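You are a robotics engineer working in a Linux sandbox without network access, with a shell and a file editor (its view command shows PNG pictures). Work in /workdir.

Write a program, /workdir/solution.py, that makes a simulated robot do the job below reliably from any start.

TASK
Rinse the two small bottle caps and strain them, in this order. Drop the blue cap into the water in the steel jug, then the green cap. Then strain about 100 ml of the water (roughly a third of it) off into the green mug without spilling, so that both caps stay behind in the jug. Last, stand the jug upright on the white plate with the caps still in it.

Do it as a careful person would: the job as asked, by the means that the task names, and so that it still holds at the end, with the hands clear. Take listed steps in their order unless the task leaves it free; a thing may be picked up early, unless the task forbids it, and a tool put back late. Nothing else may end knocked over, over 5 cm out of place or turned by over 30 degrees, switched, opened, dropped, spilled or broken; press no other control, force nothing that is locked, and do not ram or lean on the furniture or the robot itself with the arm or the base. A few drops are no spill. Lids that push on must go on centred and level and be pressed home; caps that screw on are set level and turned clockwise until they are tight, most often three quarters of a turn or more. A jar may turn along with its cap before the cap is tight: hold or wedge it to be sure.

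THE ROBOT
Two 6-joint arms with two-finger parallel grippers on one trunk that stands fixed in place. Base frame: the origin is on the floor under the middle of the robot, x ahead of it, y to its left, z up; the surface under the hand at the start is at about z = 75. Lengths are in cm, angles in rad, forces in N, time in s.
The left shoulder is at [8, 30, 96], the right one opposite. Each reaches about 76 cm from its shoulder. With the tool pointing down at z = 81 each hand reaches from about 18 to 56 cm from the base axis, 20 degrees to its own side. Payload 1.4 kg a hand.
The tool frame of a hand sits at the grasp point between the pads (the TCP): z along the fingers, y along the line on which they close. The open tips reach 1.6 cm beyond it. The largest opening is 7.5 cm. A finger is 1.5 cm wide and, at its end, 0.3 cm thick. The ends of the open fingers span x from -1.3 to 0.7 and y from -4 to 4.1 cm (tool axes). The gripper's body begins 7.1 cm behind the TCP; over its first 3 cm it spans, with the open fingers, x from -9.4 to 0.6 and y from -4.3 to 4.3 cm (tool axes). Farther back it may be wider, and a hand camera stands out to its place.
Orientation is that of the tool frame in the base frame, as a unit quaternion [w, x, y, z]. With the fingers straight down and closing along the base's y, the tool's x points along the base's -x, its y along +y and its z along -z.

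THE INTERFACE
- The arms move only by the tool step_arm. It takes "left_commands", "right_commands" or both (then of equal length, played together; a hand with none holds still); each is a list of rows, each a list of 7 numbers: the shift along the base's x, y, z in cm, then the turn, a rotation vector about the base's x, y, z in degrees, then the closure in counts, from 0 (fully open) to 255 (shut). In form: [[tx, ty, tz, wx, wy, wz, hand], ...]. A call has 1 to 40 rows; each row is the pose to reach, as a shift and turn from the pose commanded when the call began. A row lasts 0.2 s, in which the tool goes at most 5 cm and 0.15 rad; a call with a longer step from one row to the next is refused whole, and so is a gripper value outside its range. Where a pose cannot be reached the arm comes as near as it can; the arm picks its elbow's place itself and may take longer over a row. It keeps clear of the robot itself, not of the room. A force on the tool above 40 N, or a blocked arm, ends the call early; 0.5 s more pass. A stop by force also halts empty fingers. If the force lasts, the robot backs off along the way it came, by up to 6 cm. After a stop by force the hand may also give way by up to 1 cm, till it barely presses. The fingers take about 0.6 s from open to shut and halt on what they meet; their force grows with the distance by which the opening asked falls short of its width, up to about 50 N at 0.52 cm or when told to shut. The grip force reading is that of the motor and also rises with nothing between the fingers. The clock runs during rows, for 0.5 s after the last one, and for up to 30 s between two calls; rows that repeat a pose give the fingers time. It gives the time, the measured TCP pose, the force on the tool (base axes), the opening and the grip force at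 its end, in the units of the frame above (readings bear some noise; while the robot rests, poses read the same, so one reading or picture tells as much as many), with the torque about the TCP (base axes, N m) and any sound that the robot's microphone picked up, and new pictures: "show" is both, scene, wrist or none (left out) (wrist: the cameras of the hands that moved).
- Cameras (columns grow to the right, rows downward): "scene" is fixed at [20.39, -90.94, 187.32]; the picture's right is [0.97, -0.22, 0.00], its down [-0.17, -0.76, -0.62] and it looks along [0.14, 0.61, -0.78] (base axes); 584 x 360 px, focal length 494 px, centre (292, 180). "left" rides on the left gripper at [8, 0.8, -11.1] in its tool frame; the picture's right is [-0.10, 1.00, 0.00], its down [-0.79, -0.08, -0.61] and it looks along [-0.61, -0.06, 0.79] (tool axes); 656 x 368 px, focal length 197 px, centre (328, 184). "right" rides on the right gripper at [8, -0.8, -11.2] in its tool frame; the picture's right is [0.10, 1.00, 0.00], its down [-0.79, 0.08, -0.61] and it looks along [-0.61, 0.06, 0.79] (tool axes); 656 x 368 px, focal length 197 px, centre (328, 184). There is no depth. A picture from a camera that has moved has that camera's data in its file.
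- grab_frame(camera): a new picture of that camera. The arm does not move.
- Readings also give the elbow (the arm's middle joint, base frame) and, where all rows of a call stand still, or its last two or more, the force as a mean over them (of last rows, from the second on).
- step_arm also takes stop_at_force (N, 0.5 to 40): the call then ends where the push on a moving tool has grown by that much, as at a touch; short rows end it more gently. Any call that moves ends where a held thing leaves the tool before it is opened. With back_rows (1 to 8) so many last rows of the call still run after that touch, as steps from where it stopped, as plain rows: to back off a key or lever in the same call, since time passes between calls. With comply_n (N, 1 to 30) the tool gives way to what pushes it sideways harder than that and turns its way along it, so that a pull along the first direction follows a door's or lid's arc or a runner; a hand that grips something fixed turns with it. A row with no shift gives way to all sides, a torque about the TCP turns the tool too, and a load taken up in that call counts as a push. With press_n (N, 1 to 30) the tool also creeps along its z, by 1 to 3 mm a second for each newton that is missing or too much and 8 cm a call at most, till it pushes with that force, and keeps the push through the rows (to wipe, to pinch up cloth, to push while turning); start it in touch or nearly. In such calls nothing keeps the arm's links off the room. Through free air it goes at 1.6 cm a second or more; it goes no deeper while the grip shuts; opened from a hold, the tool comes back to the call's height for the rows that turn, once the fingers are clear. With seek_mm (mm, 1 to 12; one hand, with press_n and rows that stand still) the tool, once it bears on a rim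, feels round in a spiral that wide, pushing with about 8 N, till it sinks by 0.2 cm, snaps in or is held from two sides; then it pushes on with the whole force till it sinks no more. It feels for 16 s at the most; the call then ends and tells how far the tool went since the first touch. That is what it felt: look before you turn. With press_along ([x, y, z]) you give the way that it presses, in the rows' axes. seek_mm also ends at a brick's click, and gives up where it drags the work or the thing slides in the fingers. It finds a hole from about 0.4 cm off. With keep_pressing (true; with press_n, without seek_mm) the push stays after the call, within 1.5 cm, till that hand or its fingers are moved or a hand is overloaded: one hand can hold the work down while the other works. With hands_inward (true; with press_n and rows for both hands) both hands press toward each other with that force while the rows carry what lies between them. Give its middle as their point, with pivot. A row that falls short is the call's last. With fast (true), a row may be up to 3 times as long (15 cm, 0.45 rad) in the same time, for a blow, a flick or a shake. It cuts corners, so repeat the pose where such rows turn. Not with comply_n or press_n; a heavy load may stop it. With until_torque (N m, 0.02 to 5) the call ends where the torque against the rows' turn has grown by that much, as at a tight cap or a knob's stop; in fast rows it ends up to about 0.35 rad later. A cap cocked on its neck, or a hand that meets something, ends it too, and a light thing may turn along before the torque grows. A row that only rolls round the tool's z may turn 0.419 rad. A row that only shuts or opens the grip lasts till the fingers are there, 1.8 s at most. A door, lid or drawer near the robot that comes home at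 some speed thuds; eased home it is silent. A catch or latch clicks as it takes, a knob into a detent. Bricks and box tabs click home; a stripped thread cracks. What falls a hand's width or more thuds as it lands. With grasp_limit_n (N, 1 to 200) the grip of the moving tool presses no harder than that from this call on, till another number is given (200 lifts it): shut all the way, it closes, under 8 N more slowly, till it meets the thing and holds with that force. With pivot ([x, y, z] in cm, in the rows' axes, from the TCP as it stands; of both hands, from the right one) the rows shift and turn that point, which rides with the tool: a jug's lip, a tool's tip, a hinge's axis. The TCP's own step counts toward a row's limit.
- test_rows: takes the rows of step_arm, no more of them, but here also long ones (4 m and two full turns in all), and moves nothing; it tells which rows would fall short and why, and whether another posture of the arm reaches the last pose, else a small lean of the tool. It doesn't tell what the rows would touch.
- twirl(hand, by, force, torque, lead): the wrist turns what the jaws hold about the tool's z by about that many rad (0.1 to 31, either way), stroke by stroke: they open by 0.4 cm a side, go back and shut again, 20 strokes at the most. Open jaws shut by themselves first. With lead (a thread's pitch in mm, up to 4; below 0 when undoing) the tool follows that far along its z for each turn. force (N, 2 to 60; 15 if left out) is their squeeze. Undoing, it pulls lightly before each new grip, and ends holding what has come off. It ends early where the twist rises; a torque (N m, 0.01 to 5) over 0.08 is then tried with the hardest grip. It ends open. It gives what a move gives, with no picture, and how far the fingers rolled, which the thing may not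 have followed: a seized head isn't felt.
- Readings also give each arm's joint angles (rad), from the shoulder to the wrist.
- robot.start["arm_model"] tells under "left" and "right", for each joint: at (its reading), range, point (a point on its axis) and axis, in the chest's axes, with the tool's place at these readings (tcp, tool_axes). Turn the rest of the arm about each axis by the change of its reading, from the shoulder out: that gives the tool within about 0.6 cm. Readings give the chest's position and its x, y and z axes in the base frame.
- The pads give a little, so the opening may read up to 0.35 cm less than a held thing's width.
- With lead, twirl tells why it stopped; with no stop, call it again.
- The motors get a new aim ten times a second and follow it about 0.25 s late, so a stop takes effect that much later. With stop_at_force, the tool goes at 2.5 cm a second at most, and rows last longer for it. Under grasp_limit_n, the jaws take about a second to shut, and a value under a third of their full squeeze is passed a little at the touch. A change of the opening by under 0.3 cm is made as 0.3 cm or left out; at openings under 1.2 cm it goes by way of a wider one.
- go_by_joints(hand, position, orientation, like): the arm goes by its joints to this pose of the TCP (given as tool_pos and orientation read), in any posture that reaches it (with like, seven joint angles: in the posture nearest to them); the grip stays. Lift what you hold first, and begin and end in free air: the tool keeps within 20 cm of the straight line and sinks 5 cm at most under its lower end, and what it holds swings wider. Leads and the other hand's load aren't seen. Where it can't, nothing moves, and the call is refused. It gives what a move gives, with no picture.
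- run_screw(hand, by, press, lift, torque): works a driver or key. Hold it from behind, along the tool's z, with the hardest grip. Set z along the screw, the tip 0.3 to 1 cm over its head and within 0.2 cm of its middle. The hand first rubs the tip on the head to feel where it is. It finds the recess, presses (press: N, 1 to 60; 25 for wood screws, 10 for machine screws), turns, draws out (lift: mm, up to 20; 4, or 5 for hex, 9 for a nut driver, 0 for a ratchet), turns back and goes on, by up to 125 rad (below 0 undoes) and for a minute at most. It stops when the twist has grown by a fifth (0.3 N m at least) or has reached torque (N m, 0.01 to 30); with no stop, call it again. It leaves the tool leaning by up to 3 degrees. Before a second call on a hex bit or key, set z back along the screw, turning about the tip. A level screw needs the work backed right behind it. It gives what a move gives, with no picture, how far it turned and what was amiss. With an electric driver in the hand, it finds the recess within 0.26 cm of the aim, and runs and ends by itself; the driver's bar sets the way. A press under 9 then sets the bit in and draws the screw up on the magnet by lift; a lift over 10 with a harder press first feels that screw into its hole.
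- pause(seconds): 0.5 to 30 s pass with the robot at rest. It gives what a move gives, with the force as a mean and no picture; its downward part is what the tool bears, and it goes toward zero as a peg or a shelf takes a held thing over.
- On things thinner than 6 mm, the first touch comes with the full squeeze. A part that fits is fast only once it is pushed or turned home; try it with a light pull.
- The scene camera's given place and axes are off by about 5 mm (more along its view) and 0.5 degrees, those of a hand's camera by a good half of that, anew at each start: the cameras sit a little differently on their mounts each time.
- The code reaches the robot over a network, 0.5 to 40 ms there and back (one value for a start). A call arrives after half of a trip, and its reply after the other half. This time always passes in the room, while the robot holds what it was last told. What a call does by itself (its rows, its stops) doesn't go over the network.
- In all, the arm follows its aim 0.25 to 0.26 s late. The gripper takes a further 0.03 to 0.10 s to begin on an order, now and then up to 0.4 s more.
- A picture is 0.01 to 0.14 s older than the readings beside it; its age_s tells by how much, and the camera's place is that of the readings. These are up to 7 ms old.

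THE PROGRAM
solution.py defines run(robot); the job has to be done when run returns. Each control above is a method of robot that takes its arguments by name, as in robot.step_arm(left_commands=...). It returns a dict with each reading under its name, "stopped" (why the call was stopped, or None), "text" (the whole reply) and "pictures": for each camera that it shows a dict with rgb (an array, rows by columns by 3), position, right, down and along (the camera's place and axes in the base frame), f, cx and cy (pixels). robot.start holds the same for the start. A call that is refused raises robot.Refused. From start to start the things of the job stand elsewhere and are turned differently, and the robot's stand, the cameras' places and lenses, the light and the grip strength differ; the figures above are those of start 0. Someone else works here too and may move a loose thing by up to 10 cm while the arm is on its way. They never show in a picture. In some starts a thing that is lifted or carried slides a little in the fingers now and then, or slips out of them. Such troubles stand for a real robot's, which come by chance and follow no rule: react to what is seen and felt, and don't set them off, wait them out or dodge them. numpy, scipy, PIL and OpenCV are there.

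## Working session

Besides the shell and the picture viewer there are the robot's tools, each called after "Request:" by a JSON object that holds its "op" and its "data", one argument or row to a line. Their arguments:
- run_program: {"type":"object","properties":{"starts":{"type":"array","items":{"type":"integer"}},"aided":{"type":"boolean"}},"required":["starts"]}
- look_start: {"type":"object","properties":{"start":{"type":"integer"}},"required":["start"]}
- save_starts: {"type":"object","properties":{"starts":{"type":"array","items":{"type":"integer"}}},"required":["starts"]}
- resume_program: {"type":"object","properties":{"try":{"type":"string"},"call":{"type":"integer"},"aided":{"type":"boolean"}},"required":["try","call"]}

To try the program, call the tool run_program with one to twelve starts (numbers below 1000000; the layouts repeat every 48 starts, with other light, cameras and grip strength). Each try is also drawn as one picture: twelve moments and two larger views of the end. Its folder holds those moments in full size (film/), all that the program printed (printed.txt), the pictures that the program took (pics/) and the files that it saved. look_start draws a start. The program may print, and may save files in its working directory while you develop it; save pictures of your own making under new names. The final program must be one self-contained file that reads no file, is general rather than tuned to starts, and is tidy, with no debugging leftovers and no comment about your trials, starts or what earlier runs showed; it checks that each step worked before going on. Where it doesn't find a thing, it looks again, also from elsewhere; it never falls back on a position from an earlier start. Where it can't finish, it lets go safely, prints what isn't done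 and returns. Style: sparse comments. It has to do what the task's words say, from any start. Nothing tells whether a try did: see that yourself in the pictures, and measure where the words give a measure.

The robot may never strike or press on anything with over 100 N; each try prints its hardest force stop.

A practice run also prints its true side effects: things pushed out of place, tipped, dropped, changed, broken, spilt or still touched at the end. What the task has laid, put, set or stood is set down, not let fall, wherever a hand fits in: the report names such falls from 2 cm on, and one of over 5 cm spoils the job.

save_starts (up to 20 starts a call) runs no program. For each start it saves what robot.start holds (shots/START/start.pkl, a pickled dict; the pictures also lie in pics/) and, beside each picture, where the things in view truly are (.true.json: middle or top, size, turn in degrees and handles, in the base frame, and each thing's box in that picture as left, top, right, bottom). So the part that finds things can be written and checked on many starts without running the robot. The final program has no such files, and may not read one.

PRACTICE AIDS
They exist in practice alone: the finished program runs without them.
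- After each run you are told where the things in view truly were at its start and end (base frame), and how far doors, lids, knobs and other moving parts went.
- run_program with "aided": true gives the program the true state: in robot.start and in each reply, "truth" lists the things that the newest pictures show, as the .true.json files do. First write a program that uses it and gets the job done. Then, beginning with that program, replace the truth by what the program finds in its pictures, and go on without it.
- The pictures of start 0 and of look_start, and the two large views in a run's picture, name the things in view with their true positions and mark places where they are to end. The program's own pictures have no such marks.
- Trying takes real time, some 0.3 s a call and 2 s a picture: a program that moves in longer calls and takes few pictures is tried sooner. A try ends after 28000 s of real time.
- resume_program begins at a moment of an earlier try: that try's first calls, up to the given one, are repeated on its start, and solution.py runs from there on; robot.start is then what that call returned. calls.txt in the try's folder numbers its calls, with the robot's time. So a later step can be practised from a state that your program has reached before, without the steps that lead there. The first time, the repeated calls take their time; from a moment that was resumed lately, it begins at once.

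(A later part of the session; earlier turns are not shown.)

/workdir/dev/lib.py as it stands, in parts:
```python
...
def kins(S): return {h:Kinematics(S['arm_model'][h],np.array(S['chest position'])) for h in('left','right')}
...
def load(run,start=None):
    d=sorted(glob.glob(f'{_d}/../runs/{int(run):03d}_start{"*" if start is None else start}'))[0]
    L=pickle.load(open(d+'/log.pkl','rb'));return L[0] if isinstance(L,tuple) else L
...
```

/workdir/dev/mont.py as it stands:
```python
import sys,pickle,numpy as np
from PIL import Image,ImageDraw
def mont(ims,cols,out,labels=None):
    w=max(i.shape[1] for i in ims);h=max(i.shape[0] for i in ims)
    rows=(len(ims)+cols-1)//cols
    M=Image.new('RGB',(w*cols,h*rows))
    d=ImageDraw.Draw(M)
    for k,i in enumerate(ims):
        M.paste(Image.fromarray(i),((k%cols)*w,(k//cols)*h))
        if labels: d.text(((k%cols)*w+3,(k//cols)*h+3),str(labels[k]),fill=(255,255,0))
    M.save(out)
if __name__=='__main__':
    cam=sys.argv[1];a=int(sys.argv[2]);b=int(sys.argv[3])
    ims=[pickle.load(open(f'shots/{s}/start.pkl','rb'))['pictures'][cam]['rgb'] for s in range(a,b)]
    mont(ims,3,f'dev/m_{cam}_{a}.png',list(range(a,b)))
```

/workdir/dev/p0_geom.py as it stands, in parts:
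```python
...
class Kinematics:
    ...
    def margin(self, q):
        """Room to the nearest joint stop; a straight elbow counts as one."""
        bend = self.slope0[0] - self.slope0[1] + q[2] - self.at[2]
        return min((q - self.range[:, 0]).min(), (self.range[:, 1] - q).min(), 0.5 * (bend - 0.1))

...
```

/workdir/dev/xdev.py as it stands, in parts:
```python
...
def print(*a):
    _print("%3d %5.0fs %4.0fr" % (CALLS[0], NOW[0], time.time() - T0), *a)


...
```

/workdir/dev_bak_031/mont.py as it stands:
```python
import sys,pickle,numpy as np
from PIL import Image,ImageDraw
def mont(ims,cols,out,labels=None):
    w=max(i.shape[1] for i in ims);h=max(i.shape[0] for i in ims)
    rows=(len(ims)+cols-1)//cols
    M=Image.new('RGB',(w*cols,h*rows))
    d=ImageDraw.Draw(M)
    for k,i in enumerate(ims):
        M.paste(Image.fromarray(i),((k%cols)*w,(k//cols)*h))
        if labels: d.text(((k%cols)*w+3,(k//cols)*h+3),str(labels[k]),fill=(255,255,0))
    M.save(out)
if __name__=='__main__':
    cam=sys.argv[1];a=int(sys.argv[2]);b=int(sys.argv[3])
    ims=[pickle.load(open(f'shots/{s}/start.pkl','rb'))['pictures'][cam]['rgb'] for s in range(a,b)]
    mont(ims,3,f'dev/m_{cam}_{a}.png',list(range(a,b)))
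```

Request:
{"op": "run_program", "data": {
  "starts": [23,31,2,0,1,30,20,7],
  "aided": true
}}

```text
start 23: the program ran to its end; ended at 599 s after 284 calls; force stops 0; side effects: none; picture: runs/031_start23/film.png
truly, at the start (base frame, cm): lid middle [42.0, 22.6, 75.6], turned -90.0 degrees; steel milk jug middle [49.8, 12.0, 80.5], turned -113.0 degrees; lid middle [36.0, 1.6, 75.5], turned -90.0 degrees; mug middle [57.8, -10.2, 79.7], turned -17.0 degrees; side plate middle [74.5, 26.1, 76.0], turned 42.0 degrees
truly, at the end (base frame, cm): steel milk jug middle [72.9, 26.2, 81.1], turned 176.0 degrees; mug middle [57.8, -10.2, 79.7], turned -17.0 degrees; side plate middle [74.5, 26.1, 76.0], turned 42.0 degrees
   0.23]
234   492s 1616r    hang 82 seen 0.3 droop -0.1 tilt 0.4 true 0 [-1.89 -0.3  -0.01]
234   492s 1616r >> Jug  measure
236   500s 1649r    near [83] mug 0.41 hidden 0.00 [-0.09 -0.05] [-1.7  -0.31  2.  ]
236   500s 1649r    steps [83] peak 0.219 at 107 ml, from 1.0
238   504s 1670r    near [84] mug 0.43 hidden 0.00 [ 0.03 -0.12] [-1.58 -0.39  2.  ]
238   504s 1670r    steps [84] peak 0.160 at 107 ml, from 1.0
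238   504s 1670r MUG 106 kept 193 sum 299
238   504s 1670r about 106 ml are in the mug
238   504s 1670r >> Jug  serve
239   504s 1678r plan plate_options right handle lean 65 at 0 (array([48.,  0.]), 180) 0.5s
240   514s 1714r >> Jug  carry
241   514s 1715r    hang 86 seen 1.0 droop -0.1 tilt 0.5 true 0 [-1.92 -0.31  0.01]
243   517s 1729r    hang 87 seen 0.3 droop -0.1 tilt 0.1 true 0 [-1.79 -0.17 -0.14]
244   520s 1746r    off right [-0.09  0.3  -0.03] 2.1 deg load 0.48
245   520s 1748r    hang 88 seen 0.2 droop -0.1 tilt 2.1 true 2 [-1.83  0.16 -0.  ]
247   522s 1759r    hang 89 seen 0.2 droop -0.1 tilt 0.9 true 1 [-1.74 -0.06  0.04]
248   522s 1762r >> Jug  set_down
250   528s 1798r    relax right lead [-0.23 -0.29 -0.75] went [0.02 0.06 0.13] [0.6, 0.6, 1.3] true [47.9, -0.2, 80.5] yaw -180.0 tilt 0 (call 250)
253   533s 1821r    after set_down true [47.9, -0.2, 80.5] yaw -180.0 tilt 0 (call 253) | believed [46.15  0.   80.5 ] yaw 180 tilt 0.0 None
254   533s 1823r >> Cell  study jug
258   552s 1881r    find [92] jug 0.73 [48.01 -0.29] [-1.74 -0.09  0.75]
258   552s 1881r plan plate_options left handle lean 55 at 0 None 0.3s
258   552s 1881r >> Jug  take left
266   569s 1939r    shut left 1.2 54.5
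269   573s 1961r    foot 95 -0.9
269   573s 1961r >> Jug  carry
270   573s 1962r    hang 96 seen 0.1 droop 0.0 tilt 0.4 true 1 [-1.67  0.02 -0.01]
272   576s 1977r    hang 97 seen 0.1 droop 0.0 tilt 0.5 true 1 [-1.59 -0.02  0.12]
274   579s 1992r    hang 98 seen 0.1 droop 0.0 tilt 0.2 true 1 [-1.63 -0.21 -0.09]
276   581s 2006r    hang 99 seen 0.1 droop 0.0 tilt 0.1 true 1 [-1.51 -0.27 -0.11]
277   581s 2007r >> Jug  set_down
279   587s 2040r    relax left lead [ 0.06 -0.38  0.04] went [-0.01  0.04 -0.06] [3.7, -0.5, 3.4] true [72.8, 26.2, 81.1] yaw 176.0 tilt 0 (call 279)
282   592s 2059r    after set_down true [72.9, 26.2, 81.1] yaw 176.0 tilt 0 (call 282) | believed [71.34 25.97 81.1 ] yaw 176 tilt 0.0 None
284   598s 2073r    find [101] jug 0.85 [73.1  25.25] [-1.65 -0.82 -0.54]
284   598s 2073r done
284   598s 2073r == dumped s9 at call 284

start 31: the program ran to its end; ended at 652 s after 297 calls; force stops 0; side effects: none; picture: runs/031_start31/film.png
truly, at the start (base frame, cm): lid middle [37.0, 2.3, 75.6], turned -90.0 degrees; steel milk jug middle [47.0, -12.1, 80.5], turned 117.0 degrees; lid middle [31.0, -18.7, 75.5], turned -90.0 degrees; mug middle [54.7, -31.4, 79.7], turned -55.0 degrees; side plate middle [51.9, 18.5, 76.0], turned -171.0 degrees
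truly, at the end (base frame, cm): steel milk jug middle [50.9, 17.4, 81.1], turned -134.0 degrees; mug middle [54.7, -31.4, 79.7], turned -55.0 degrees; side plate middle [51.9, 18.5, 76.0], turned -171.0 degrees
.3 true 0 [-1.4  -0.51 -0.05]
244   547s 1716r    moved? [86, 87] mug False near 0.64 hidden 0.00 [0. 0.] [-1.08 -0.79  0.  ]
244   547s 1716r >> Jug  tip
244   547s 1716r tip az 60 skew -4 rise 0.0 water 246 keep 200
246   552s 1758r    hang 88 seen 0.8 droop 0.0 tilt 42.9 true 43 [-1.29 -0.61  0.18]
251   557s 1798r    hang 89 seen 0.8 droop 0.0 tilt 49.4 true 49 [-1.29 -0.68  0.06]
252   557s 1800r    moved? [89, 90] mug False near 0.62 hidden 0.00 [0. 0.] [-1.08 -0.79  0.  ]
254   560s 1841r    hang 91 seen 0.7 droop 0.0 tilt 57.5 true 57 [-1.29 -0.47  0.15]
260   568s 1952r    hang 92 seen 0.7 droop 0.0 tilt 60.7 true 61 [-1.32 -0.56  0.07]
263   574s 2012r    hang 93 seen 0.6 droop 0.0 tilt 20.1 true 20 [-1.32 -0.63  0.  ]
266   578s 2040r    hang 94 seen 0.0 droop 0.0 tilt 0.4 true 0 [-1.33 -0.57 -0.08]
266   578s 2040r >> Jug  measure
269   589s 2097r    near [95] mug 0.60 hidden 0.00 [0.16 0.34] [-0.92 -0.44  0.  ]
269   589s 2097r    steps [95] peak 0.163 at 101 ml, from 1.0
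271   598s 2147r    near [96] mug 0.56 hidden 0.00 [0.14 0.3 ] [-0.94 -0.49  0.  ]
271   598s 2147r    steps [96] peak 0.190 at 99 ml, from 1.0
271   598s 2147r MUG 101 kept 202 sum 302
271   598s 2147r about 101 ml are in the mug
271   598s 2147r >> Jug  serve
272   598s 2153r plan plate_options right handle lean 55 at 0 None 0.4s
274   611s 2210r >> Jug  carry
275   611s 2211r    hang 98 seen 0.1 droop 0.0 tilt 0.5 true 0 [-1.43 -0.66 -0.09]
277   617s 2246r    hang 99 seen 0.2 droop 0.0 tilt 0.5 true 0 [-1.31 -0.51 -0.07]
279   619s 2262r    hang 100 seen 0.2 droop 0.0 tilt 0.5 true 1 [-1.35 -0.53 -0.09]
281   622s 2274r    hang 101 seen 0.2 droop 0.0 tilt 0.4 true 0 [-1.27 -0.65 -0.1 ]
283   624s 2287r    hang 102 seen 0.2 droop 0.0 tilt 0.6 true 1 [-1.22 -0.6  -0.11]
285   627s 2298r    hang 103 seen 0.2 droop 0.0 tilt 0.7 true 1 [-1.28 -0.66 -0.16]
287   630s 2313r    hang 104 seen 0.2 droop 0.0 tilt 0.9 true 1 [-1.1  -0.76 -0.23]
289   632s 2324r    hang 105 seen 0.2 droop 0.0 tilt 0.2 true 1 [-1.02 -0.79 -0.2 ]
290   632s 2325r >> Jug  set_down
292   638s 2358r    relax right lead [-0.53 -0.4  -1.61] went [ 0.1  -0.03  0.09] [0.1, 0.7, 2.0] true [50.9, 17.4, 81.1] yaw -134.0 tilt 0 (call 292)
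295   644s 2370r    after set_down true [50.9, 17.4, 81.1] yaw -134.0 tilt 0 (call 295) | believed [49.77 16.67 81.1 ] yaw -133 tilt 0.0 None
297   652s 2382r    find [107] jug 0.76 [51.23 18.08] [-0.96 -0.65 -0.16]
297   652s 2382r done
297   652s 2382r == dumped s9 at call 297

start 2: the program ran to its end; ended at 798 s after 353 calls; force stops 0; side effects: none; picture: runs/031_start2/film.png
truly, at the start (base frame, cm): lid middle [42.0, 28.9, 75.6], turned -90.0 degrees; steel milk jug middle [51.9, 13.6, 80.5], turned -90.0 degrees; lid middle [36.0, 7.9, 75.5], turned -90.0 degrees; mug middle [55.6, -11.6, 79.7], turned -133.0 degrees; side plate middle [68.9, 41.2, 76.0], turned -89.0 degrees
truly, at the end (base frame, cm): steel milk jug middle [66.9, 40.7, 81.1], turned -170.0 degrees; mug middle [55.6, -11.6, 79.7], turned -133.0 degrees; side plate middle [68.9, 41.2, 76.0], turned -89.0 degrees
92   674s 2370r    relax right lead [-0.44 -0.03 -0.72] went [ 0.06 -0.06 -0.04] [-3.9, -1.1, 1.3] true [49.5, -0.9, 81.1] yaw -120.0 tilt 6 (call 292)
295   679s 2387r    after set_down true [49.5, -0.9, 80.5] yaw -119.0 tilt 0 (call 295) | believed [51.07 -1.6  80.5 ] yaw -120 tilt 0.0 None
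296   686s 2403r >> Jug  serve
297   686s 2405r >> Cell  study jug
299   694s 2425r    find [105] jug 0.68 [52.34  0.79] [ 1.94  0.07 -1.  ]
299   694s 2425r plan plate_options right rim lean 35 at -76 (array([52.,  0.]), -160) 0.4s
300   702s 2450r >> Jug  take right
306   713s 2485r    moved? [106, 107] jug False near 0.82 hidden 0.00 [0. 0.] [ 1.94  0.07 -1.  ]
310   719s 2507r    shut right 0.61 53.1
311   723s 2525r    off right [ 0.06 -0.15 -0.59] 1.1 deg load 0.38
312   724s 2530r >> Jug  carry
313   724s 2531r    hang 108 seen None droop 0.0 tilt 0.5 true 6 [ 1.81  0.68 -0.38]
316   727s 2547r    hang 109 seen None droop 0.0 tilt 0.4 true 6 [ 2.12  0.45 -0.4 ]
317   727s 2549r >> Jug  set_down
319   733s 2574r    relax right lead [0.46 0.33 0.24] went [-0.07 -0.05  0.04] [4.2, 1.6, 3.1] true [48.0, -1.1, 80.8] yaw -167.0 tilt 6 (call 319)
322   738s 2590r    after set_down true [48.1, -1.5, 80.5] yaw -165.0 tilt 0 (call 322) | believed [50.26 -0.63 80.5 ] yaw -160 tilt 0.0 None
323   738s 2591r >> Cell  study jug
326   753s 2634r    find [112] jug 0.69 [51.87 -0.85] [ 1.98  0.18 -0.  ]
326   753s 2634r plan plate_options left handle lean 55 at 0 None 0.3s
326   753s 2634r >> Jug  take left
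333   768s 2677r    shut left 1.22 53.6
336   772s 2699r    foot 115 0.3
336   772s 2699r >> Jug  carry
337   772s 2701r    hang 116 seen 0.1 droop 0.0 tilt 0.1 true 1 [ 1.98  0.22 -0.17]
339   775s 2716r    hang 117 seen -0.1 droop 0.0 tilt 0.2 true 1 [ 1.94  0.24 -0.22]
341   777s 2729r    hang 118 seen -0.2 droop 0.0 tilt 0.2 true 1 [ 1.98  0.35 -0.17]
343   780s 2743r    hang 119 seen -0.1 droop 0.0 tilt 0.5 true 0 [ 1.94  0.52 -0.26]
345   782s 2752r    hang 120 seen -0.1 droop 0.0 tilt 0.2 true 1 [ 1.96  0.59 -0.16]
346   782s 2753r >> Jug  set_down
348   788s 2779r    relax left lead [ 0.4  -0.18  0.2 ] went [-0.11  0.11 -0.05] [2.0, 0.9, 1.0] true [66.9, 40.7, 81.1] yaw -170.0 tilt 1 (call 348)
351   793s 2793r    after set_down true [66.9, 40.7, 81.1] yaw -170.0 tilt 0 (call 351) | believed [68.82 41.24 81.1 ] yaw -170 tilt 0.0 None
353   798s 2804r    find [122] jug 0.65 [70.25 42.26] [1.53 1.24 2.34]
353   798s 2804r done
353   798s 2804r == dumped s9 at call 353

start 0: the program ran to its end; ended at 509 s after 267 calls; force stops 0; side effects: none; picture: runs/031_start0/film.png
truly, at the start (base frame, cm): lid middle [32.0, -9.8, 75.6], turned -90.0 degrees; steel milk jug middle [37.1, -21.9, 80.5], turned -165.0 degrees; lid middle [26.0, -30.8, 75.5], turned -90.0 degrees; mug middle [43.5, -43.0, 79.7], turned -159.0 degrees; side plate middle [66.4, -1.0, 76.0], turned -140.0 degrees
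truly, at the end (base frame, cm): steel milk jug middle [65.2, -0.1, 81.1], turned 153.0 degrees; mug middle [43.5, -43.0, 79.7], turned -159.0 degrees; side plate middle [66.4, -1.0, 76.0], turned -140.0 degrees
s 1634r >> Jug  measure
222   418s 1634r >> Jug  put_down
223   418s 1637r    hang 87 seen -1.0 droop 0.0 tilt 0.5 true 1 [ 0.1   0.44 -0.01]
223   418s 1637r >> Jug  carry
224   418s 1639r    hang 88 seen -1.0 droop 0.0 tilt 0.5 true 1 [ 0.1   0.44 -0.01]
226   421s 1652r    hang 89 seen -0.9 droop 0.0 tilt 0.1 true 0 [ 0.12  0.46 -0.08]
226   421s 1652r >> Jug  set_down
228   427s 1671r    relax right lead [ 0.13  0.06 -0.05] went [-0.03 -0.02 -0.04] [-0.5, 0.2, 1.3] true [42.8, -22.8, 80.5] yaw 119.0 tilt 0 (call 228)
231   433s 1690r    after set_down true [42.8, -22.8, 80.5] yaw 119.0 tilt 0 (call 231) | believed [ 43.08 -22.4   80.5 ] yaw 120 tilt 0.0 None
231   433s 1690r >> Cell  study mug
233   441s 1710r    find [90] mug 0.47 [ 45.45 -41.81] [ 0.23  0.52 -0.55]
233   441s 1710r    ear [ 0.23  0.52 -1.  ] votes 2.04
235   444s 1719r    near [91] mug 0.43 hidden 0.00 [-0.09  0.02] [ 0.13  0.54 -1.  ]
235   444s 1719r    steps [91] peak 0.160 at 99 ml, from 1.0
237   449s 1735r    near [92] mug 0.62 hidden 0.00 [-0.08 -0.05] [ 0.15  0.48 -1.  ]
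237   449s 1735r    steps [92] peak 0.167 at 103 ml, from 1.0
237   449s 1735r MUG 99 kept 201 sum 300
237   449s 1735r about 99 ml are in the mug
237   449s 1735r >> Jug  serve
238   449s 1739r >> Cell  study jug
240   455s 1756r    find [94] jug 0.58 [ 43.79 -23.71] [0.09 0.71 1.62]
240   455s 1757r plan plate_options left handle lean 55 at 0 None 0.4s
241   461s 1771r >> Jug  take left
249   477s 1821r    shut left 1.25 50.3
250   480s 1841r    lag 7.2
250   480s 1841r    off left [-0.21  0.19 -0.74] 1.0 deg load 0.38
253   483s 1858r    foot 97 -0.6
253   483s 1858r >> Jug  carry
254   483s 1859r    hang 98 seen -0.1 droop 0.0 tilt 0.2 true 2 [0.19 0.89 0.2 ]
255   486s 1877r    off left [ 0.05 -0.16  1.01] 1.1 deg load 0.38
256   486s 1879r    hang 99 seen 0.1 droop 0.0 tilt 1.1 true 1 [-0.12  0.79  0.09]
258   489s 1905r    hang 100 seen 2.5 droop 2.5 tilt 2.5 true 5 [-0.36  0.84  0.16]
259   489s 1907r >> Jug  set_down
261   495s 1942r    relax left lead [-0.31 -0.09 -0.32] went [ 0.11  0.25 -0.02] [-1.1, 1.6, 1.6] true [65.3, -0.2, 81.3] yaw 153.0 tilt 1 (call 261)
263   499s 1957r    off left [-0.14 -0.2  -0.64] 0.6 deg load 0.00
264   500s 1960r    after set_down true [65.2, -0.1, 81.1] yaw 153.0 tilt 0 (call 264) | believed [64.71  0.59 81.1 ] yaw 153 tilt 0.0 None
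267   509s 1981r    find [102] jug 0.78 [66.98  0.43] [0.14 1.37 0.59]
267   509s 1981r done
267   509s 1981r == dumped s9 at call 267

start 1: the program ran to its end; ended at 410 s after 197 calls; force stops 0; side effects: none; picture: runs/031_start1/film.png
truly, at the start (base frame, cm): lid middle [32.0, 4.0, 75.6], turned -90.0 degrees; steel milk jug middle [39.2, -6.4, 80.5], turned -102.0 degrees; lid middle [26.0, -17.0, 75.5], turned -90.0 degrees; mug middle [45.1, -28.8, 79.7], turned 120.0 degrees; side plate middle [60.8, 2.0, 76.0], turned -90.0 degrees
truly, at the end (base frame, cm): steel milk jug middle [59.6, 1.2, 81.1], turned -150.0 degrees; mug middle [45.1, -28.8, 79.7], turned 120.0 degrees; side plate middle [60.8, 2.0, 76.0], turned -90.0 degrees
    moved? [61, 62] mug False near 0.64 hidden 0.00 [0. 0.] [-0.56 -0.21  0.  ]
148   317s  906r >> Jug  tip
148   317s  906r tip az 50 skew 0 rise 0.0 water 241 keep 192
150   322s  953r    hang 63 seen 0.6 droop 0.0 tilt 43.6 true 43 [-0.76 -0.36 -0.11]
152   324s  976r    hang 64 seen 0.6 droop 0.0 tilt 49.5 true 49 [-0.69 -0.32 -0.03]
153   324s  979r    moved? [64, 65] mug False near 0.56 hidden 0.00 [0. 0.] [-0.56 -0.21  0.  ]
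155   327s 1031r    hang 66 seen 0.6 droop 0.0 tilt 58.6 true 58 [-0.68 -0.28 -0.06]
161   335s 1130r    hang 67 seen 0.6 droop 0.0 tilt 61.6 true 61 [-0.68 -0.32  0.  ]
164   341s 1190r    hang 68 seen 0.4 droop 0.0 tilt 20.0 true 20 [-0.71 -0.31 -0.07]
167   345s 1216r    hang 69 seen 0.3 droop 0.0 tilt 0.3 true 1 [-0.68 -0.31 -0.11]
167   345s 1216r >> Jug  measure
170   355s 1256r    near [70] mug 0.58 hidden 0.00 [0.09 0.19] [-0.46 -0.02  0.  ]
170   355s 1256r    steps [70] peak 0.207 at 105 ml, from 1.0
172   359s 1277r    near [71] mug 0.55 hidden 0.00 [-0.03 -0.05] [-0.59 -0.25  0.  ]
172   359s 1277r    steps [71] peak 0.229 at 105 ml, from 1.0
172   359s 1277r MUG 105 kept 193 sum 298
172   359s 1277r about 105 ml are in the mug
172   359s 1277r >> Jug  serve
173   359s 1283r plan plate_options right handle lean 55 at 0 None 0.4s
175   371s 1324r >> Jug  carry
176   371s 1326r    hang 73 seen 0.2 droop 0.0 tilt 0.3 true 1 [-0.67 -0.31 -0.12]
178   376s 1353r    hang 74 seen 0.2 droop 0.0 tilt 0.7 true 1 [-0.65 -0.26 -0.14]
180   379s 1369r    hang 75 seen 0.2 droop 0.0 tilt 0.3 true 1 [-0.76 -0.32 -0.11]
182   382s 1384r    hang 76 seen 0.2 droop 0.0 tilt 0.4 true 0 [-0.68 -0.42 -0.21]
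184   384s 1399r    hang 77 seen 0.2 droop 0.0 tilt 0.6 true 1 [-0.59 -0.42 -0.19]
186   387s 1415r    hang 78 seen 4.0 droop 4.0 tilt 3.7 true 3 [-0.63 -0.55 -0.17]
187   389s 1429r    off right [-0.43 -0.14 -0.44] 1.0 deg load 0.48
189   390s 1436r    hang 79 seen 3.9 droop 4.0 tilt 0.4 true 1 [-0.52 -0.5  -0.12]
190   390s 1438r >> Jug  set_down
192   396s 1469r    relax right lead [-0.09 -0.12 -0.58] went [-0.04  0.09  0.09] [1.1, 0.6, 2.4] true [59.5, 1.2, 81.1] yaw -150.0 tilt 1 (call 192)
194   401s 1486r    off right [-0.24  0.19 -0.53] 0.8 deg load 0.00
195   402s 1490r    after set_down true [59.6, 1.2, 81.1] yaw -150.0 tilt 0 (call 195) | believed [58.87  0.65 81.1 ] yaw -150 tilt 0.0 None
197   410s 1509r    find [81] jug 0.88 [60.73  1.15] [-0.47 -0.97 -0.62]
197   410s 1509r done
197   410s 1509r == dumped s9 at call 197

start 30: the program ran to its end; ended at 571 s after 293 calls; force stops 0; side effects: none; picture: runs/031_start30/film.png
truly, at the start (base frame, cm): lid middle [54.1, 10.0, 75.6], turned -90.0 degrees; steel milk jug middle [59.8, -2.1, 80.5], turned 109.0 degrees; lid middle [48.1, -11.0, 75.5], turned -90.0 degrees; mug middle [66.9, -26.5, 79.7], turned -70.0 degrees; side plate middle [77.9, 7.5, 76.0], turned 0.0 degrees
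truly, at the end (base frame, cm): steel milk jug middle [76.5, 7.8, 81.1], turned 161.0 degrees; mug middle [66.9, -26.5, 79.7], turned -70.0 degrees; side plate middle [77.9, 7.5, 76.0], turned 0.0 degrees
 1 [ 0.16 -0.23  0.04]
245   478s 1651r >> Jug  carry
246   478s 1653r    hang 91 seen 0.2 droop 0.0 tilt 0.3 true 1 [ 0.16 -0.23  0.04]
248   481s 1665r    off right [-0.32 -0.22 -0.53] 1.4 deg load 0.46
250   482s 1671r    hang 92 seen 0.2 droop 0.0 tilt 0.5 true 1 [ 0.23 -0.24 -0.15]
250   482s 1671r >> Jug  set_down
252   488s 1700r    relax right lead [0.35 0.18 0.26] went [-0.09  0.03 -0.16] [-2.1, -2.9, 0.8] true [58.1, -10.5, 80.5] yaw 141.0 tilt 0 (call 252)
255   494s 1722r    after set_down true [58.1, -10.5, 80.5] yaw 141.0 tilt 0 (call 255) | believed [ 58.58 -10.81  80.5 ] yaw 140 tilt 0.0 None
255   494s 1722r >> Cell  study mug
257   499s 1738r    find [93] mug 0.52 [ 66.52 -24.98] [  0.25  -0.22 147.83]
257   499s 1738r    ear [ 0.25 -0.22  0.  ] votes 0.66
259   502s 1748r    near [94] mug 0.46 hidden 0.00 [ 0.06 -0.14] [ 0.31 -0.36  0.  ]
259   502s 1748r    steps [94] peak 0.158 at 103 ml, from 1.0
261   510s 1781r    near [95] mug 0.50 hidden 0.00 [-0.06 -0.31] [ 0.19 -0.54  0.  ]
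261   510s 1781r    steps [95] peak 0.144 at 105 ml, from 1.0
261   510s 1781r MUG 103 kept 177 sum 280
261   510s 1781r about 103 ml are in the mug
261   510s 1781r >> Jug  serve
262   510s 1786r >> Cell  study jug
264   515s 1802r    find [97] jug 0.67 [ 59.7  -11.98] [ 0.16 -0.31  2.25]
264   515s 1802r plan plate_options left handle lean 65 at 0 None 0.1s
265   525s 1833r >> Jug  take left
271   537s 1876r    off left [ 0.16 -0.35  0.5 ] 1.1 deg load 0.00
275   542s 1898r    shut left 1.25 52.6
276   545s 1915r    off left [-0.1   0.16 -0.73] 0.7 deg load 0.38
280   548s 1930r    foot 100 -0.4
280   548s 1930r >> Jug  carry
281   548s 1932r    hang 101 seen -0.0 droop 0.0 tilt 0.1 true 0 [ 0.28  0.04 -0.08]
282   550s 1945r    off left [ 0.16 -0.3   0.79] 1.6 deg load 0.38
283   550s 1946r    hang 102 seen -0.4 droop 0.0 tilt 1.6 true 2 [ 0.24 -0.19 -0.21]
285   553s 1957r    hang 103 seen -0.4 droop 0.0 tilt 0.3 true 0 [ 0.27 -0.26 -0.25]
286   553s 1959r >> Jug  set_down
288   559s 1988r    relax left lead [-0.09 -0.09 -0.23] went [0.06 0.1  0.07] [-10.0, 3.0, 1.5] true [76.5, 7.8, 81.1] yaw 161.0 tilt 0 (call 288)
290   563s 1998r    off left [-0.01  0.11 -0.67] 0.2 deg load 0.00
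291   564s 2001r    after set_down true [76.5, 7.8, 81.1] yaw 161.0 tilt 0 (call 291) | believed [76.66  7.56 81.1 ] yaw 162 tilt 0.0 None
293   572s 2019r    find [105] jug 0.88 [78.9   6.14] [ 0.65 -1.06  0.29]
293   572s 2019r done
293   572s 2019r == dumped s9 at call 293

start 20: the program ran to its end; ended at 1276 s after 400 calls; force stops 1, the hardest at 40 N; side effects: none; picture: runs/031_start20/film.png
truly, at the start (base frame, cm): lid middle [51.9, 10.0, 75.6], turned -90.0 degrees; steel milk jug middle [62.2, -5.7, 80.5], turned -107.0 degrees; lid middle [45.9, -11.0, 75.5], turned -90.0 degrees; mug middle [69.5, -23.4, 79.7], turned 32.0 degrees; side plate middle [82.8, 26.0, 76.0], turned 156.0 degrees
truly, at the end (base frame, cm): steel milk jug middle [62.2, -5.7, 80.5], turned -107.0 degrees; mug middle [69.5, -23.4, 79.7], turned 32.0 degrees; side plate middle [82.8, 26.0, 76.0], turned 156.0 degrees
5.14] [-2.06 -1.21  4.5 ]
366  1143s 2254r    find [151] jug 0.47 [60.7  -5.14] [-2.04 -1.21  4.08]
367  1143s 2260r    find [152] jug 0.84 [62.57 -4.61] [-0.17 -0.68 -1.71]
369  1149s 2269r    find [153] jug 0.79 [62.48 -4.36] [-0.26 -0.42  0.44]
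369  1149s 2269r    inside [153] green 0.8 [65.2, -3.3, 76.8]
369  1149s 2269r >> Cell  study green
371  1157s 2285r    find [154] green 0.00 [ 32.52 -24.31] [-32.68 -21.01   0.  ]
371  1157s 2285r    find [154] green 0.00 [ 15.31 -55.69] [-49.89 -52.39   0.  ]
372  1157s 2290r    find [155] green 0.00 [ 32.52 -24.31] [-32.68 -21.01   0.  ]
372  1157s 2290r    find [155] green 0.00 [65.71 17.81] [ 0.51 21.11  0.  ]
374  1164s 2302r    find [156] green 0.00 [ 32.52 -24.31] [-32.68 -21.01   0.  ]
374  1164s 2302r    find [156] green 0.00 [ 15.31 -55.69] [-49.89 -52.39   0.  ]
376  1171s 2315r    find [157] green 0.00 [ 32.52 -24.31] [-32.68 -21.01   0.  ]
376  1171s 2315r    find [157] green 0.00 [15.84 -7.91] [-49.36  -4.61   0.  ]
379  1186s 2337r    find [158] green 0.00 [ 32.52 -24.31] [-32.68 -21.01   0.  ]
379  1186s 2337r    find [158] green 0.01 [91.7 -2.5] [26.5  0.8  0. ]
382  1200s 2360r    find [159] green 0.00 [ 32.52 -24.31] [-32.68 -21.01   0.  ]
382  1200s 2360r    find [159] green 0.00 [65.71  3.11] [0.51 6.41 0.  ]
384  1207s 2373r    find [160] green 0.00 [ 32.52 -24.31] [-32.68 -21.01   0.  ]
384  1207s 2373r    find [160] green 0.00 [65.71 12.91] [ 0.51 16.21  0.  ]
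387  1218s 2396r    find [161] green 0.00 [ 32.52 -24.31] [-32.68 -21.01   0.  ]
387  1218s 2396r    find [161] green 0.00 [ 15.31 -55.69] [-49.89 -52.39   0.  ]
390  1235s 2426r    find [162] green 0.00 [ 32.52 -24.31] [-32.68 -21.01   0.  ]
390  1235s 2426r    find [162] green 0.00 [ 15.31 -55.69] [-49.89 -52.39   0.  ]
392  1243s 2441r    find [163] green 0.00 [ 32.52 -24.31] [-32.68 -21.01   0.  ]
392  1243s 2441r    find [163] green 0.00 [ 15.31 -55.69] [-49.89 -52.39   0.  ]
395  1258s 2467r    find [164] green 0.00 [ 32.52 -24.31] [-32.68 -21.01   0.  ]
395  1258s 2468r    find [164] green 0.00 [ 15.31 -55.69] [-49.89 -52.39   0.  ]
398  1271s 2493r    find [165] green 0.00 [ 32.52 -24.31] [-32.68 -21.01   0.  ]
398  1271s 2493r    find [165] green 0.00 [ 15.31 -55.69] [-49.89 -52.39   0.  ]
398  1271s 2493r trouble: cannot find the green
400  1276s 2498r gave up (cannot find the green); not done: drop the green cap into the jug, strain 100 ml into the mug, stand the jug on the plate
400  1276s 2498r == dumped s9 at call 400

start 7: the program ran to its end; ended at 461 s after 223 calls; force stops 0; side effects: none; picture: runs/031_start7/film.png
truly, at the start (base frame, cm): lid middle [37.0, 3.1, 75.6], turned -90.0 degrees; steel milk jug middle [49.2, -10.9, 80.5], turned 26.0 degrees; lid middle [31.0, -17.9, 75.5], turned -90.0 degrees; mug middle [54.9, -33.5, 79.7], turned -15.0 degrees; side plate middle [67.1, 12.7, 76.0], turned -7.0 degrees
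truly, at the end (base frame, cm): steel milk jug middle [65.9, 11.6, 81.1], turned -145.0 degrees; mug middle [54.9, -33.5, 79.7], turned -15.0 degrees; side plate middle [67.1, 12.7, 76.0], turned -7.0 degrees
 68 seen 0.8 droop 0.0 tilt 0.4 true 1 [-0.16  0.28 -0.09]
176   370s 1112r    hang 69 seen 0.8 droop 0.0 tilt 0.4 true 1 [-0.16  0.28 -0.09]
177   370s 1114r    moved? [69, 70] mug False near 0.60 hidden 0.00 [0. 0.] [0.14 0.22 0.  ]
177   370s 1114r >> Jug  tip
177   370s 1114r tip az 20 skew 0 rise 0.0 water 243 keep 200
179   375s 1156r    hang 71 seen 0.7 droop 0.0 tilt 43.3 true 43 [-0.13  0.31 -0.06]
181   377s 1172r    hang 72 seen 0.9 droop 0.0 tilt 49.7 true 50 [-0.18  0.32 -0.11]
182   377s 1174r    moved? [72, 73] mug False near 0.61 hidden 0.00 [0. 0.] [0.14 0.22 0.  ]
184   380s 1206r    hang 74 seen 0.9 droop 0.0 tilt 57.7 true 58 [-0.07  0.3   0.03]
188   386s 1267r    hang 75 seen 0.9 droop 0.0 tilt 60.9 true 61 [-0.11  0.41 -0.02]
191   392s 1332r    hang 76 seen 0.7 droop 0.0 tilt 19.9 true 20 [-0.18  0.37 -0.14]
194   396s 1365r    hang 77 seen 0.8 droop 0.0 tilt 0.5 true 0 [-0.14  0.35 -0.09]
194   396s 1365r >> Jug  measure
197   407s 1423r    near [78] mug 0.67 hidden 0.00 [-0.09 -0.02] [0.04 0.21 0.  ]
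197   407s 1423r    steps [78] peak 0.142 at 97 ml, from 1.0
199   410s 1445r    near [79] mug 0.64 hidden 0.00 [-0.02 -0.06] [0.12 0.16 0.  ]
199   410s 1445r    steps [79] peak 0.087 at 105 ml, from 1.0
199   410s 1445r MUG 101 kept 199 sum 299
199   410s 1445r about 101 ml are in the mug
199   410s 1445r >> Jug  serve
200   410s 1451r plan plate_options right handle lean 65 at 0 None 0.3s
202   424s 1513r >> Jug  carry
203   424s 1515r    hang 81 seen 1.0 droop 0.0 tilt 0.5 true 0 [-0.1   0.38 -0.1 ]
205   427s 1536r    hang 82 seen 2.7 droop 2.7 tilt 2.6 true 3 [-0.04  0.36 -0.08]
207   430s 1549r    hang 83 seen 2.8 droop 2.7 tilt 0.6 true 1 [-0.12  0.46 -0.08]
209   433s 1561r    hang 84 seen 2.8 droop 2.7 tilt 0.4 true 1 [-0.12  0.38 -0.15]
211   435s 1575r    hang 85 seen 2.7 droop 2.7 tilt 0.3 true 0 [-0.06  0.21 -0.13]
214   439s 1595r    hang 86 seen 2.7 droop 2.7 tilt 0.5 true 1 [-0.13  0.32 -0.3 ]
215   439s 1597r >> Jug  set_down
217   446s 1620r    relax right lead [-0.38 -0.21 -1.23] went [-0.03  0.04 -0.  ] [-3.1, -1.9, 2.5] true [65.9, 11.6, 81.1] yaw -145.0 tilt 0 (call 217)
219   450s 1627r    off right [-0.15 -0.14 -0.71] 0.8 deg load 0.00
220   451s 1630r    after set_down true [65.9, 11.6, 81.1] yaw -145.0 tilt 0 (call 220) | believed [65.7  11.69 81.1 ] yaw -145 tilt 0.0 None
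223   461s 1645r    find [88] jug 0.86 [67.36 12.34] [-0.05 -0.32  0.18]
223   461s 1645r done
223   461s 1645r == dumped s9 at call 223
```

```bash
cd /workdir; grep -n "trouble\|inside\|>> Cap\|shut\|\[ *None\|stopped\|force" runs/031_start20/printed.txt | cut -c1-200 | head -60; grep -h trouble runs/031_start{23,31,2,0,1,30,7}/printed.txt
```

```text
23: 52   154s  240r >> Cap blue pick
26: 63   174s  267r    shut right 3.08 12.5
27: 64   176s  270r >> Cap blue drop
29: 74   187s  289r >> Cap blue in_jug
32: 76   193s  299r    inside [28] blue 2.5 [62.1, -4.3, 76.0]
33: 77   193s  302r >> Cap green pick
37: 86   210s  330r    shut right 2.67 10.6
38: 87   212s  334r >> Cap green drop
42: 96   223s  359r >> Cap green in_jug
45: 98   230s  369r    inside [35] green 2.0 [65.2, -3.3, 76.8]
47: 99   232s  371r    [ None stopped in row 2 (right hand): the force on the tool passed its limit at 40 N (the readings are from after the stop); the commanded pose is now the measured one ]
48: 99   232s  371r trouble: the right arm was stopped: stopped in row 2 (right hand): the force on the tool passed its limit at 40 N (the readings are from after the stop); the commanded pose is now 
49: 99   232s  371r trouble: the right arm cannot reach that far
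54:101   232s  373r >> Cap green in_jug
57:103   234s  378r    inside [38] green 1.6 [65.2, -3.3, 76.8]
60:105   238s  386r    inside [39] green 1.8 [65.2, -3.3, 76.8]
86:134   342s  570r trouble: cannot find the green
90:137   344s  577r >> Cap green in_jug
93:140   357s  604r    inside [54] green 1.7 [65.2, -3.3, 76.8]
96:142   361s  615r    inside [55] green 1.8 [65.2, -3.3, 76.8]
122:171   465s  816r trouble: cannot find the green
126:174   468s  822r >> Cap green in_jug
129:176   475s  837r    inside [70] green 1.4 [65.2, -3.3, 76.8]
132:178   479s  847r    inside [71] green 1.3 [65.2, -3.3, 76.8]
158:208   590s 1085r trouble: cannot find the green
162:211   593s 1092r >> Cap green in_jug
165:214   604s 1113r    inside [86] green 1.5 [65.2, -3.3, 76.8]
168:216   608s 1122r    inside [87] green 1.7 [65.2, -3.3, 76.8]
194:245   719s 1333r trouble: cannot find the green
198:248   722s 1341r >> Cap green in_jug
201:251   734s 1369r    inside [102] green 1.0 [65.2, -3.3, 76.8]
204:253   738s 1381r    inside [103] green 1.0 [65.2, -3.3, 76.8]
230:283   850s 1621r trouble: cannot find the green
234:286   852s 1626r >> Cap green in_jug
237:288   859s 1637r    inside [118] green 1.5 [65.2, -3.3, 76.8]
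240:290   864s 1645r    inside [119] green 1.9 [65.2, -3.3, 76.8]
266:320   981s 1908r trouble: cannot find the green
270:323   985s 1917r >> Cap green in_jug
273:326   996s 1943r    inside [134] green 1.5 [65.2, -3.3, 76.8]
276:328  1002s 1956r    inside [135] green 1.7 [65.2, -3.3, 76.8]
302:358  1122s 2212r trouble: cannot find the green
306:361  1126s 2220r >> Cap green in_jug
309:364  1138s 2241r    inside [150] green 1.0 [65.2, -3.3, 76.8]
315:369  1149s 2269r    inside [153] green 0.8 [65.2, -3.3, 76.8]
341:398  1271s 2493r trouble: cannot find the green
147   335s  689r trouble: the jug slid as it was lifted
113   261s  522r trouble: the jug slid as it was lifted
136   319s  684r trouble: the jug slid as it was lifted
158   376s  857r trouble: the jug slid as it was lifted
143   335s  707r trouble: the jug slid as it was lifted
168   404s  894r trouble: the jug slid as it was lifted
192   472s 1092r trouble: the jug slid as it was lifted
282   658s 2293r trouble: the jug has slid in the fingers
```

```bash
cd /workdir && sed -n 20,62p runs/031_start20/printed.txt | cut -c1-220; sed -n '93,102p' runs/031_start20/calls.txt | cut -c1-400; cat dev/v.py; ls runs/031_start20/film
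```

```text
 51   154s  239r    find [21] blue 0.84 [51.56  9.44] [-0.34 -0.56  0.  ]
 51   154s  239r    find [21] green 0.85 [ 45.24 -11.49] [-0.66 -0.49  0.  ]
 51   154s  239r == dumped s1 at call 51
 52   154s  240r >> Cap blue pick
 56   164s  255r    find [24] blue 0.89 [51.44  9.37] [-0.46 -0.63  0.  ]
 58   167s  259r    find [25] blue 0.60 [51.59  9.5 ] [-0.31 -0.5   0.  ]
 63   174s  267r    shut right 3.08 12.5
 64   176s  270r >> Cap blue drop
 67   178s  275r    near [27] jug 0.79 hidden 0.00 [-0.21  0.16] [-0.85 -0.63 -8.46]
 74   187s  289r >> Cap blue in_jug
 74   187s  289r >> Cell  study jug
 76   193s  299r    find [28] jug 0.75 [62.34 -4.6 ] [-0.4  -0.67  0.78]
 76   193s  299r    inside [28] blue 2.5 [62.1, -4.3, 76.0]
 77   193s  302r >> Cap green pick
 81   201s  314r    find [31] green 0.82 [ 45.06 -11.56] [-0.84 -0.56  0.  ]
 82   204s  318r    off right [ 0.35 -0.01  0.53] 1.1 deg load 0.00
 83   204s  319r    find [32] green 0.90 [ 45.21 -11.62] [-0.69 -0.62  0.  ]
 86   210s  330r    shut right 2.67 10.6
 87   212s  334r >> Cap green drop
 90   216s  346r    near [34] jug 0.81 hidden 0.00 [-0.16 -0.03] [-0.56 -0.69  0.78]
 92   219s  350r    off right [ 0.1  -0.05  0.75] 0.9 deg load 0.00
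 95   222s  357r    off right [ 0.08 -0.01 -0.66] 0.8 deg load 0.00
 96   223s  359r >> Cap green in_jug
 96   223s  359r >> Cell  study jug
 98   230s  369r    find [35] jug 0.74 [63.17 -3.92] [ 0.43  0.01 -0.21]
 98   230s  369r    inside [35] green 2.0 [65.2, -3.3, 76.8]
 98   230s  369r >> Cell  study jug
 99   232s  371r    [ None stopped in row 2 (right hand): the force on the tool passed its limit at 40 N (the readings are from after the stop); the commanded pose is now the measured one ]
 99   232s  371r trouble: the right arm was stopped: stopped in row 2 (right hand): the force on the tool passed its limit at 40 N (the readings are from after the stop); the commanded pose is now the measured one
 99   232s  371r trouble: the right arm cannot reach that far
100   232s  372r    moved? [36] jug True near 0.84 hidden 0.00 [-0.95 -0.84] [-0.52 -0.84 -0.21]
100   232s  372r    moved? [36] green True near 0.00 hidden 0.22 [0. 0.] [-19.99  -8.32   0.  ]
101   232s  373r    find [37] green 0.00 [ 32.52 -24.31] [-32.68 -21.01   0.  ]
101   232s  373r    find [37] green 0.00 [65.71 14.31] [ 0.51 17.61  0.  ]
101   232s  373r >> Cap green in_jug
101   232s  373r >> Cell  study jug
103   234s  378r    find [38] jug 0.75 [62.1  -4.81] [-0.64 -0.88 -0.04]
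103   234s  378r    inside [38] green 1.6 [65.2, -3.3, 76.8]
103   234s  378r >> Cell  study jug
105   238s  386r    find [39] jug 0.77 [62.13 -4.7 ] [-0.61 -0.76 -0.21]
105   238s  386r    inside [39] green 1.8 [65.2, -3.3, 76.8]
105   238s  386r >> Cell  study green
107   244s  396r    find [40] green 0.00 [ 32.52 -24.31] [-32.68 -21.01   0.  ]
93 219.5 s step_arm
94 220.6 s step_arm
95 221.9 s step_arm
96 223.4 s step_arm
97 229.8 s step_arm
98 229.8 s grab_frame
99 232.2 s step_arm
100 232.2 s grab_frame
101 232.4 s grab_frame
102 234.1 s step_arm
import sys;sys.path.insert(0,'dev')
from lib import *
L=load(*sys.argv[1].split(':'))
sel=eval(sys.argv[2]) if len(sys.argv)>2 else range(len(L))
mont([np.clip(view(L[i]).rgb*1.3,0,255).astype(np.uint8) for i in sel],int(sys.argv[3]) if len(sys.argv)>3 else 3,'dev/v.png',[f"{i} {L[i]['tag']} call {L[i]['calls']}" for i in sel])
00_0s.png
01_76s.png
02_154s.png
03_232s.png
04_415s.png
05_517s.png
06_722s.png
07_853s.png
08_985s.png
09_1126s.png
10_1146s.png
11_1276s.png
```

```bash
cd /workdir && python dev/v.py 31:20 "[34,35,36,38]" 2 && python - <<'E'
import sys;sys.path.insert(0,'dev')
from lib import *
LOG,M=pickle.load(open('runs/031_start20/log.pkl','rb'))
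S=pickle.load(open('runs/031_start20/s1.pkl','rb'))
K=kins(S['start'])
for m in M:
    if 95<=m['call']<=104: print(m['call'],m['arm'],'cmd',m['cmd'],'q',m['q'],'F',m['force'],'margin %.2f'%K[m['arm']].margin(m['q']))
print(K['right'].range)
E
```

```text
95 right cmd [0.44 0.79 1.07 0.42 1.54 0.01] q [0.43 0.81 1.07 0.41 1.54 0.01] F [-1.4, -1.1, -2.5] margin 0.36
96 right cmd [0.44 0.79 1.07 0.42 1.54 0.01] q [0.43 0.81 1.06 0.42 1.54 0.01] F [-0.1, -0.1, -1.7] margin 0.36
97 right cmd [ 0.64  1.02  0.62  1.19  1.73 -1.97] q [ 0.63  1.09  0.46  1.28  1.71 -1.97] F [-25.1, -18.5, -9.0] margin 0.06
99 right cmd [ 0.67  0.97  0.71  1.04  1.78 -1.84] q [ 0.62  1.13  0.47  1.28  1.72 -1.97] F [9.7, 6.9, 0.6] margin 0.06
102 right cmd [ 0.63  1.03  0.58  1.22  1.73 -1.97] q [ 0.63  1.02  0.58  1.21  1.73 -1.97] F [7.7, 6.0, 2.3] margin 0.09
104 right cmd [ 0.67  0.87  0.9   0.95  1.78 -1.84] q [ 0.67  0.88  0.89  0.96  1.77 -1.85] F [6.5, 4.5, 0.2] margin 0.20
[[-2.58  3.02]
 [-1.54  2.06]
 [ 0.03  3.05]
 [-1.54  1.54]
 [ 0.03  3.11]
 [-2.06  2.06]]
```

View /workdir/dev/v.png

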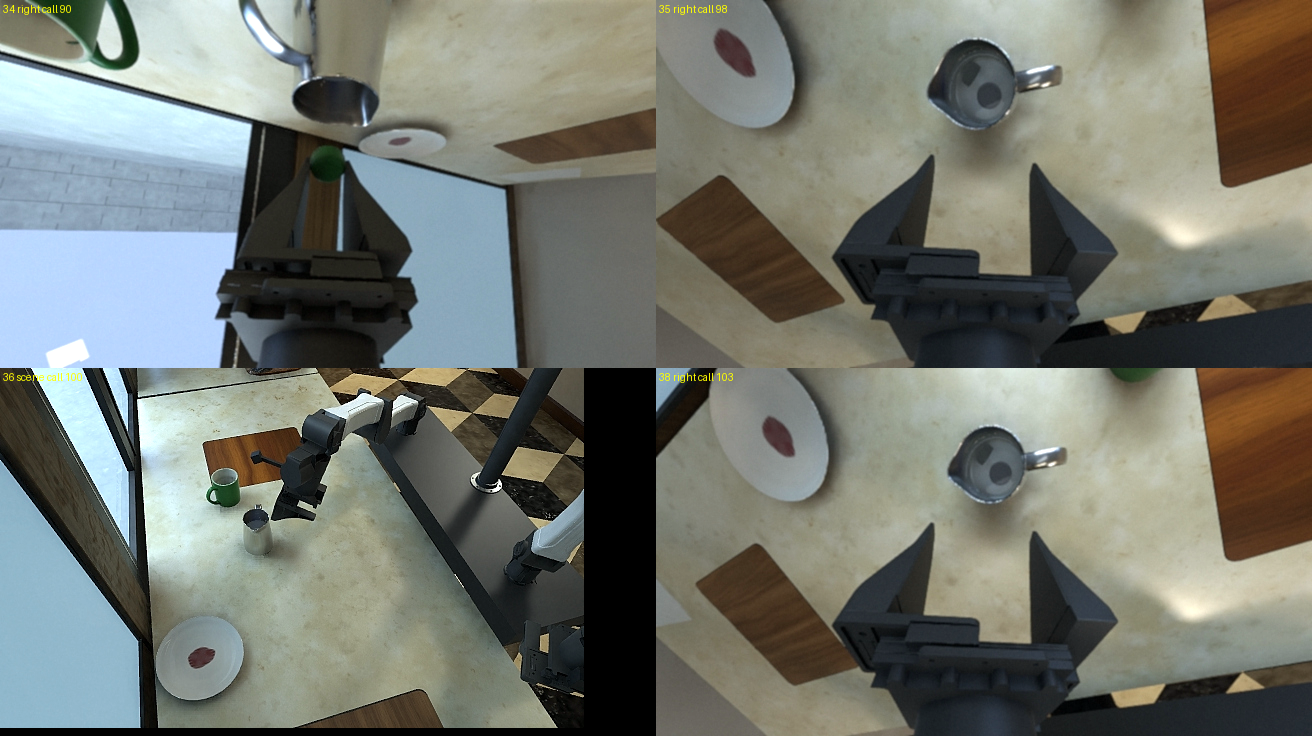

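```bash
cd /workdir && cat > dev/t88.py <<'E'
import sys;sys.path.insert(0,'dev')
from lib import *
rows=[]
for d in sorted(glob.glob('runs/02[016]_start*')+glob.glob('runs/03[1-9]_start*')):
    try:
        LOG,M=pickle.load(open(d+'/log.pkl','rb')); S=pickle.load(open(d+'/s1.pkl','rb'))
    except Exception as e: continue
    K=kins(S['start'])
    for m in M:
        k=K[m['arm']]; bend=k.slope0[0]-k.slope0[1]+m['q'][2]-k.at[2]
        cb=np.nan if m['cmd'] is None else k.slope0[0]-k.slope0[1]+m['cmd'][2]-k.at[2]
        rows.append((bend,np.linalg.norm(m['force']),m['load'],cb,d,m['call']))
for lo,hi in zip([0,.2,.3,.4,.5,.6,.8,1,1.5],[.2,.3,.4,.5,.6,.8,1,1.5,3]):
    F=np.array([r[1] for r in rows if lo<=r[0]<hi])
    if len(F): print(lo,hi,len(F),'median %.1f p90 %.1f max %.1f'%(np.median(F),np.percentile(F,90),F.max()))
for r in sorted(rows,key=lambda r:-r[1])[:14]: print('bend %.2f F %.0f load %.2f cmd bend %.2f'%r[:4],r[4:])
print()
for r in sorted(rows,key=lambda r:r[0])[:14]: print('bend %.2f F %.0f load %.2f cmd bend %.2f'%r[:4],r[4:])
E
python dev/t88.py
```

```text
0 0.2 7 median 6.1 p90 10.3 max 11.7
0.2 0.3 35 median 6.1 p90 12.6 max 32.5
0.3 0.4 59 median 6.1 p90 13.5 max 16.4
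0.4 0.5 68 median 6.9 p90 12.9 max 15.9
0.5 0.6 155 median 6.0 p90 11.0 max 20.0
0.6 0.8 405 median 5.9 p90 10.4 max 17.9
0.8 1 721 median 4.4 p90 8.5 max 14.1
1 1.5 2074 median 3.6 p90 7.2 max 14.0
1.5 3 1026 median 3.1 p90 6.9 max 28.6
bend 0.22 F 32 load 0.00 cmd bend 0.38 ('runs/031_start20', 97)
bend 2.48 F 29 load 0.00 cmd bend 2.49 ('runs/021_start7', 177)
bend 2.55 F 22 load 0.00 cmd bend 2.58 ('runs/026_start1', 208)
bend 0.52 F 20 load 0.35 cmd bend 0.49 ('runs/020_start20', 371)
bend 0.65 F 18 load 0.35 cmd bend 0.64 ('runs/020_start20', 373)
bend 0.58 F 18 load 0.48 cmd bend 0.55 ('runs/020_start11', 166)
bend 0.58 F 18 load 0.48 cmd bend 0.57 ('runs/020_start11', 167)
bend 0.65 F 17 load 0.48 cmd bend 0.66 ('runs/020_start2', 166)
bend 0.37 F 16 load 0.00 cmd bend 0.41 ('runs/026_start7', 166)
bend 0.54 F 16 load 0.44 cmd bend 0.55 ('runs/021_start3', 213)
bend 0.63 F 16 load 0.00 cmd bend 0.64 ('runs/020_start11', 199)
bend 0.42 F 16 load 0.00 cmd bend 0.39 ('runs/021_start3', 46)
bend 0.52 F 16 load 0.44 cmd bend 0.54 ('runs/021_start3', 215)
bend 0.64 F 16 load 0.00 cmd bend 0.64 ('runs/020_start11', 171)

bend 0.08 F 6 load 0.00 cmd bend 0.10 ('runs/021_start13', 252)
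bend 0.15 F 9 load 0.00 cmd bend 0.03 ('runs/026_start17', 28)
bend 0.16 F 9 load 0.00 cmd bend 0.27 ('runs/021_start30', 95)
bend 0.17 F 4 load 0.00 cmd bend 0.27 ('runs/031_start31', 235)
bend 0.17 F 1 load 0.00 cmd bend 0.20 ('runs/026_start26', 28)
bend 0.18 F 12 load 0.00 cmd bend 0.28 ('runs/026_start0', 275)
bend 0.20 F 5 load 0.00 cmd bend 0.25 ('runs/026_start12', 28)
bend 0.21 F 11 load 0.00 cmd bend 0.33 ('runs/031_start20', 363)
bend 0.22 F 7 load 0.00 cmd bend 0.24 ('runs/020_start2', 11)
bend 0.22 F 32 load 0.00 cmd bend 0.38 ('runs/031_start20', 97)
bend 0.22 F 8 load 0.00 cmd bend 0.23 ('runs/021_start0', 28)
bend 0.23 F 11 load 0.00 cmd bend 0.22 ('runs/031_start30', 75)
bend 0.23 F 3 load 0.00 cmd bend 0.20 ('runs/026_start33', 28)
bend 0.23 F 12 load 0.00 cmd bend 0.23 ('runs/031_start30', 105)
```

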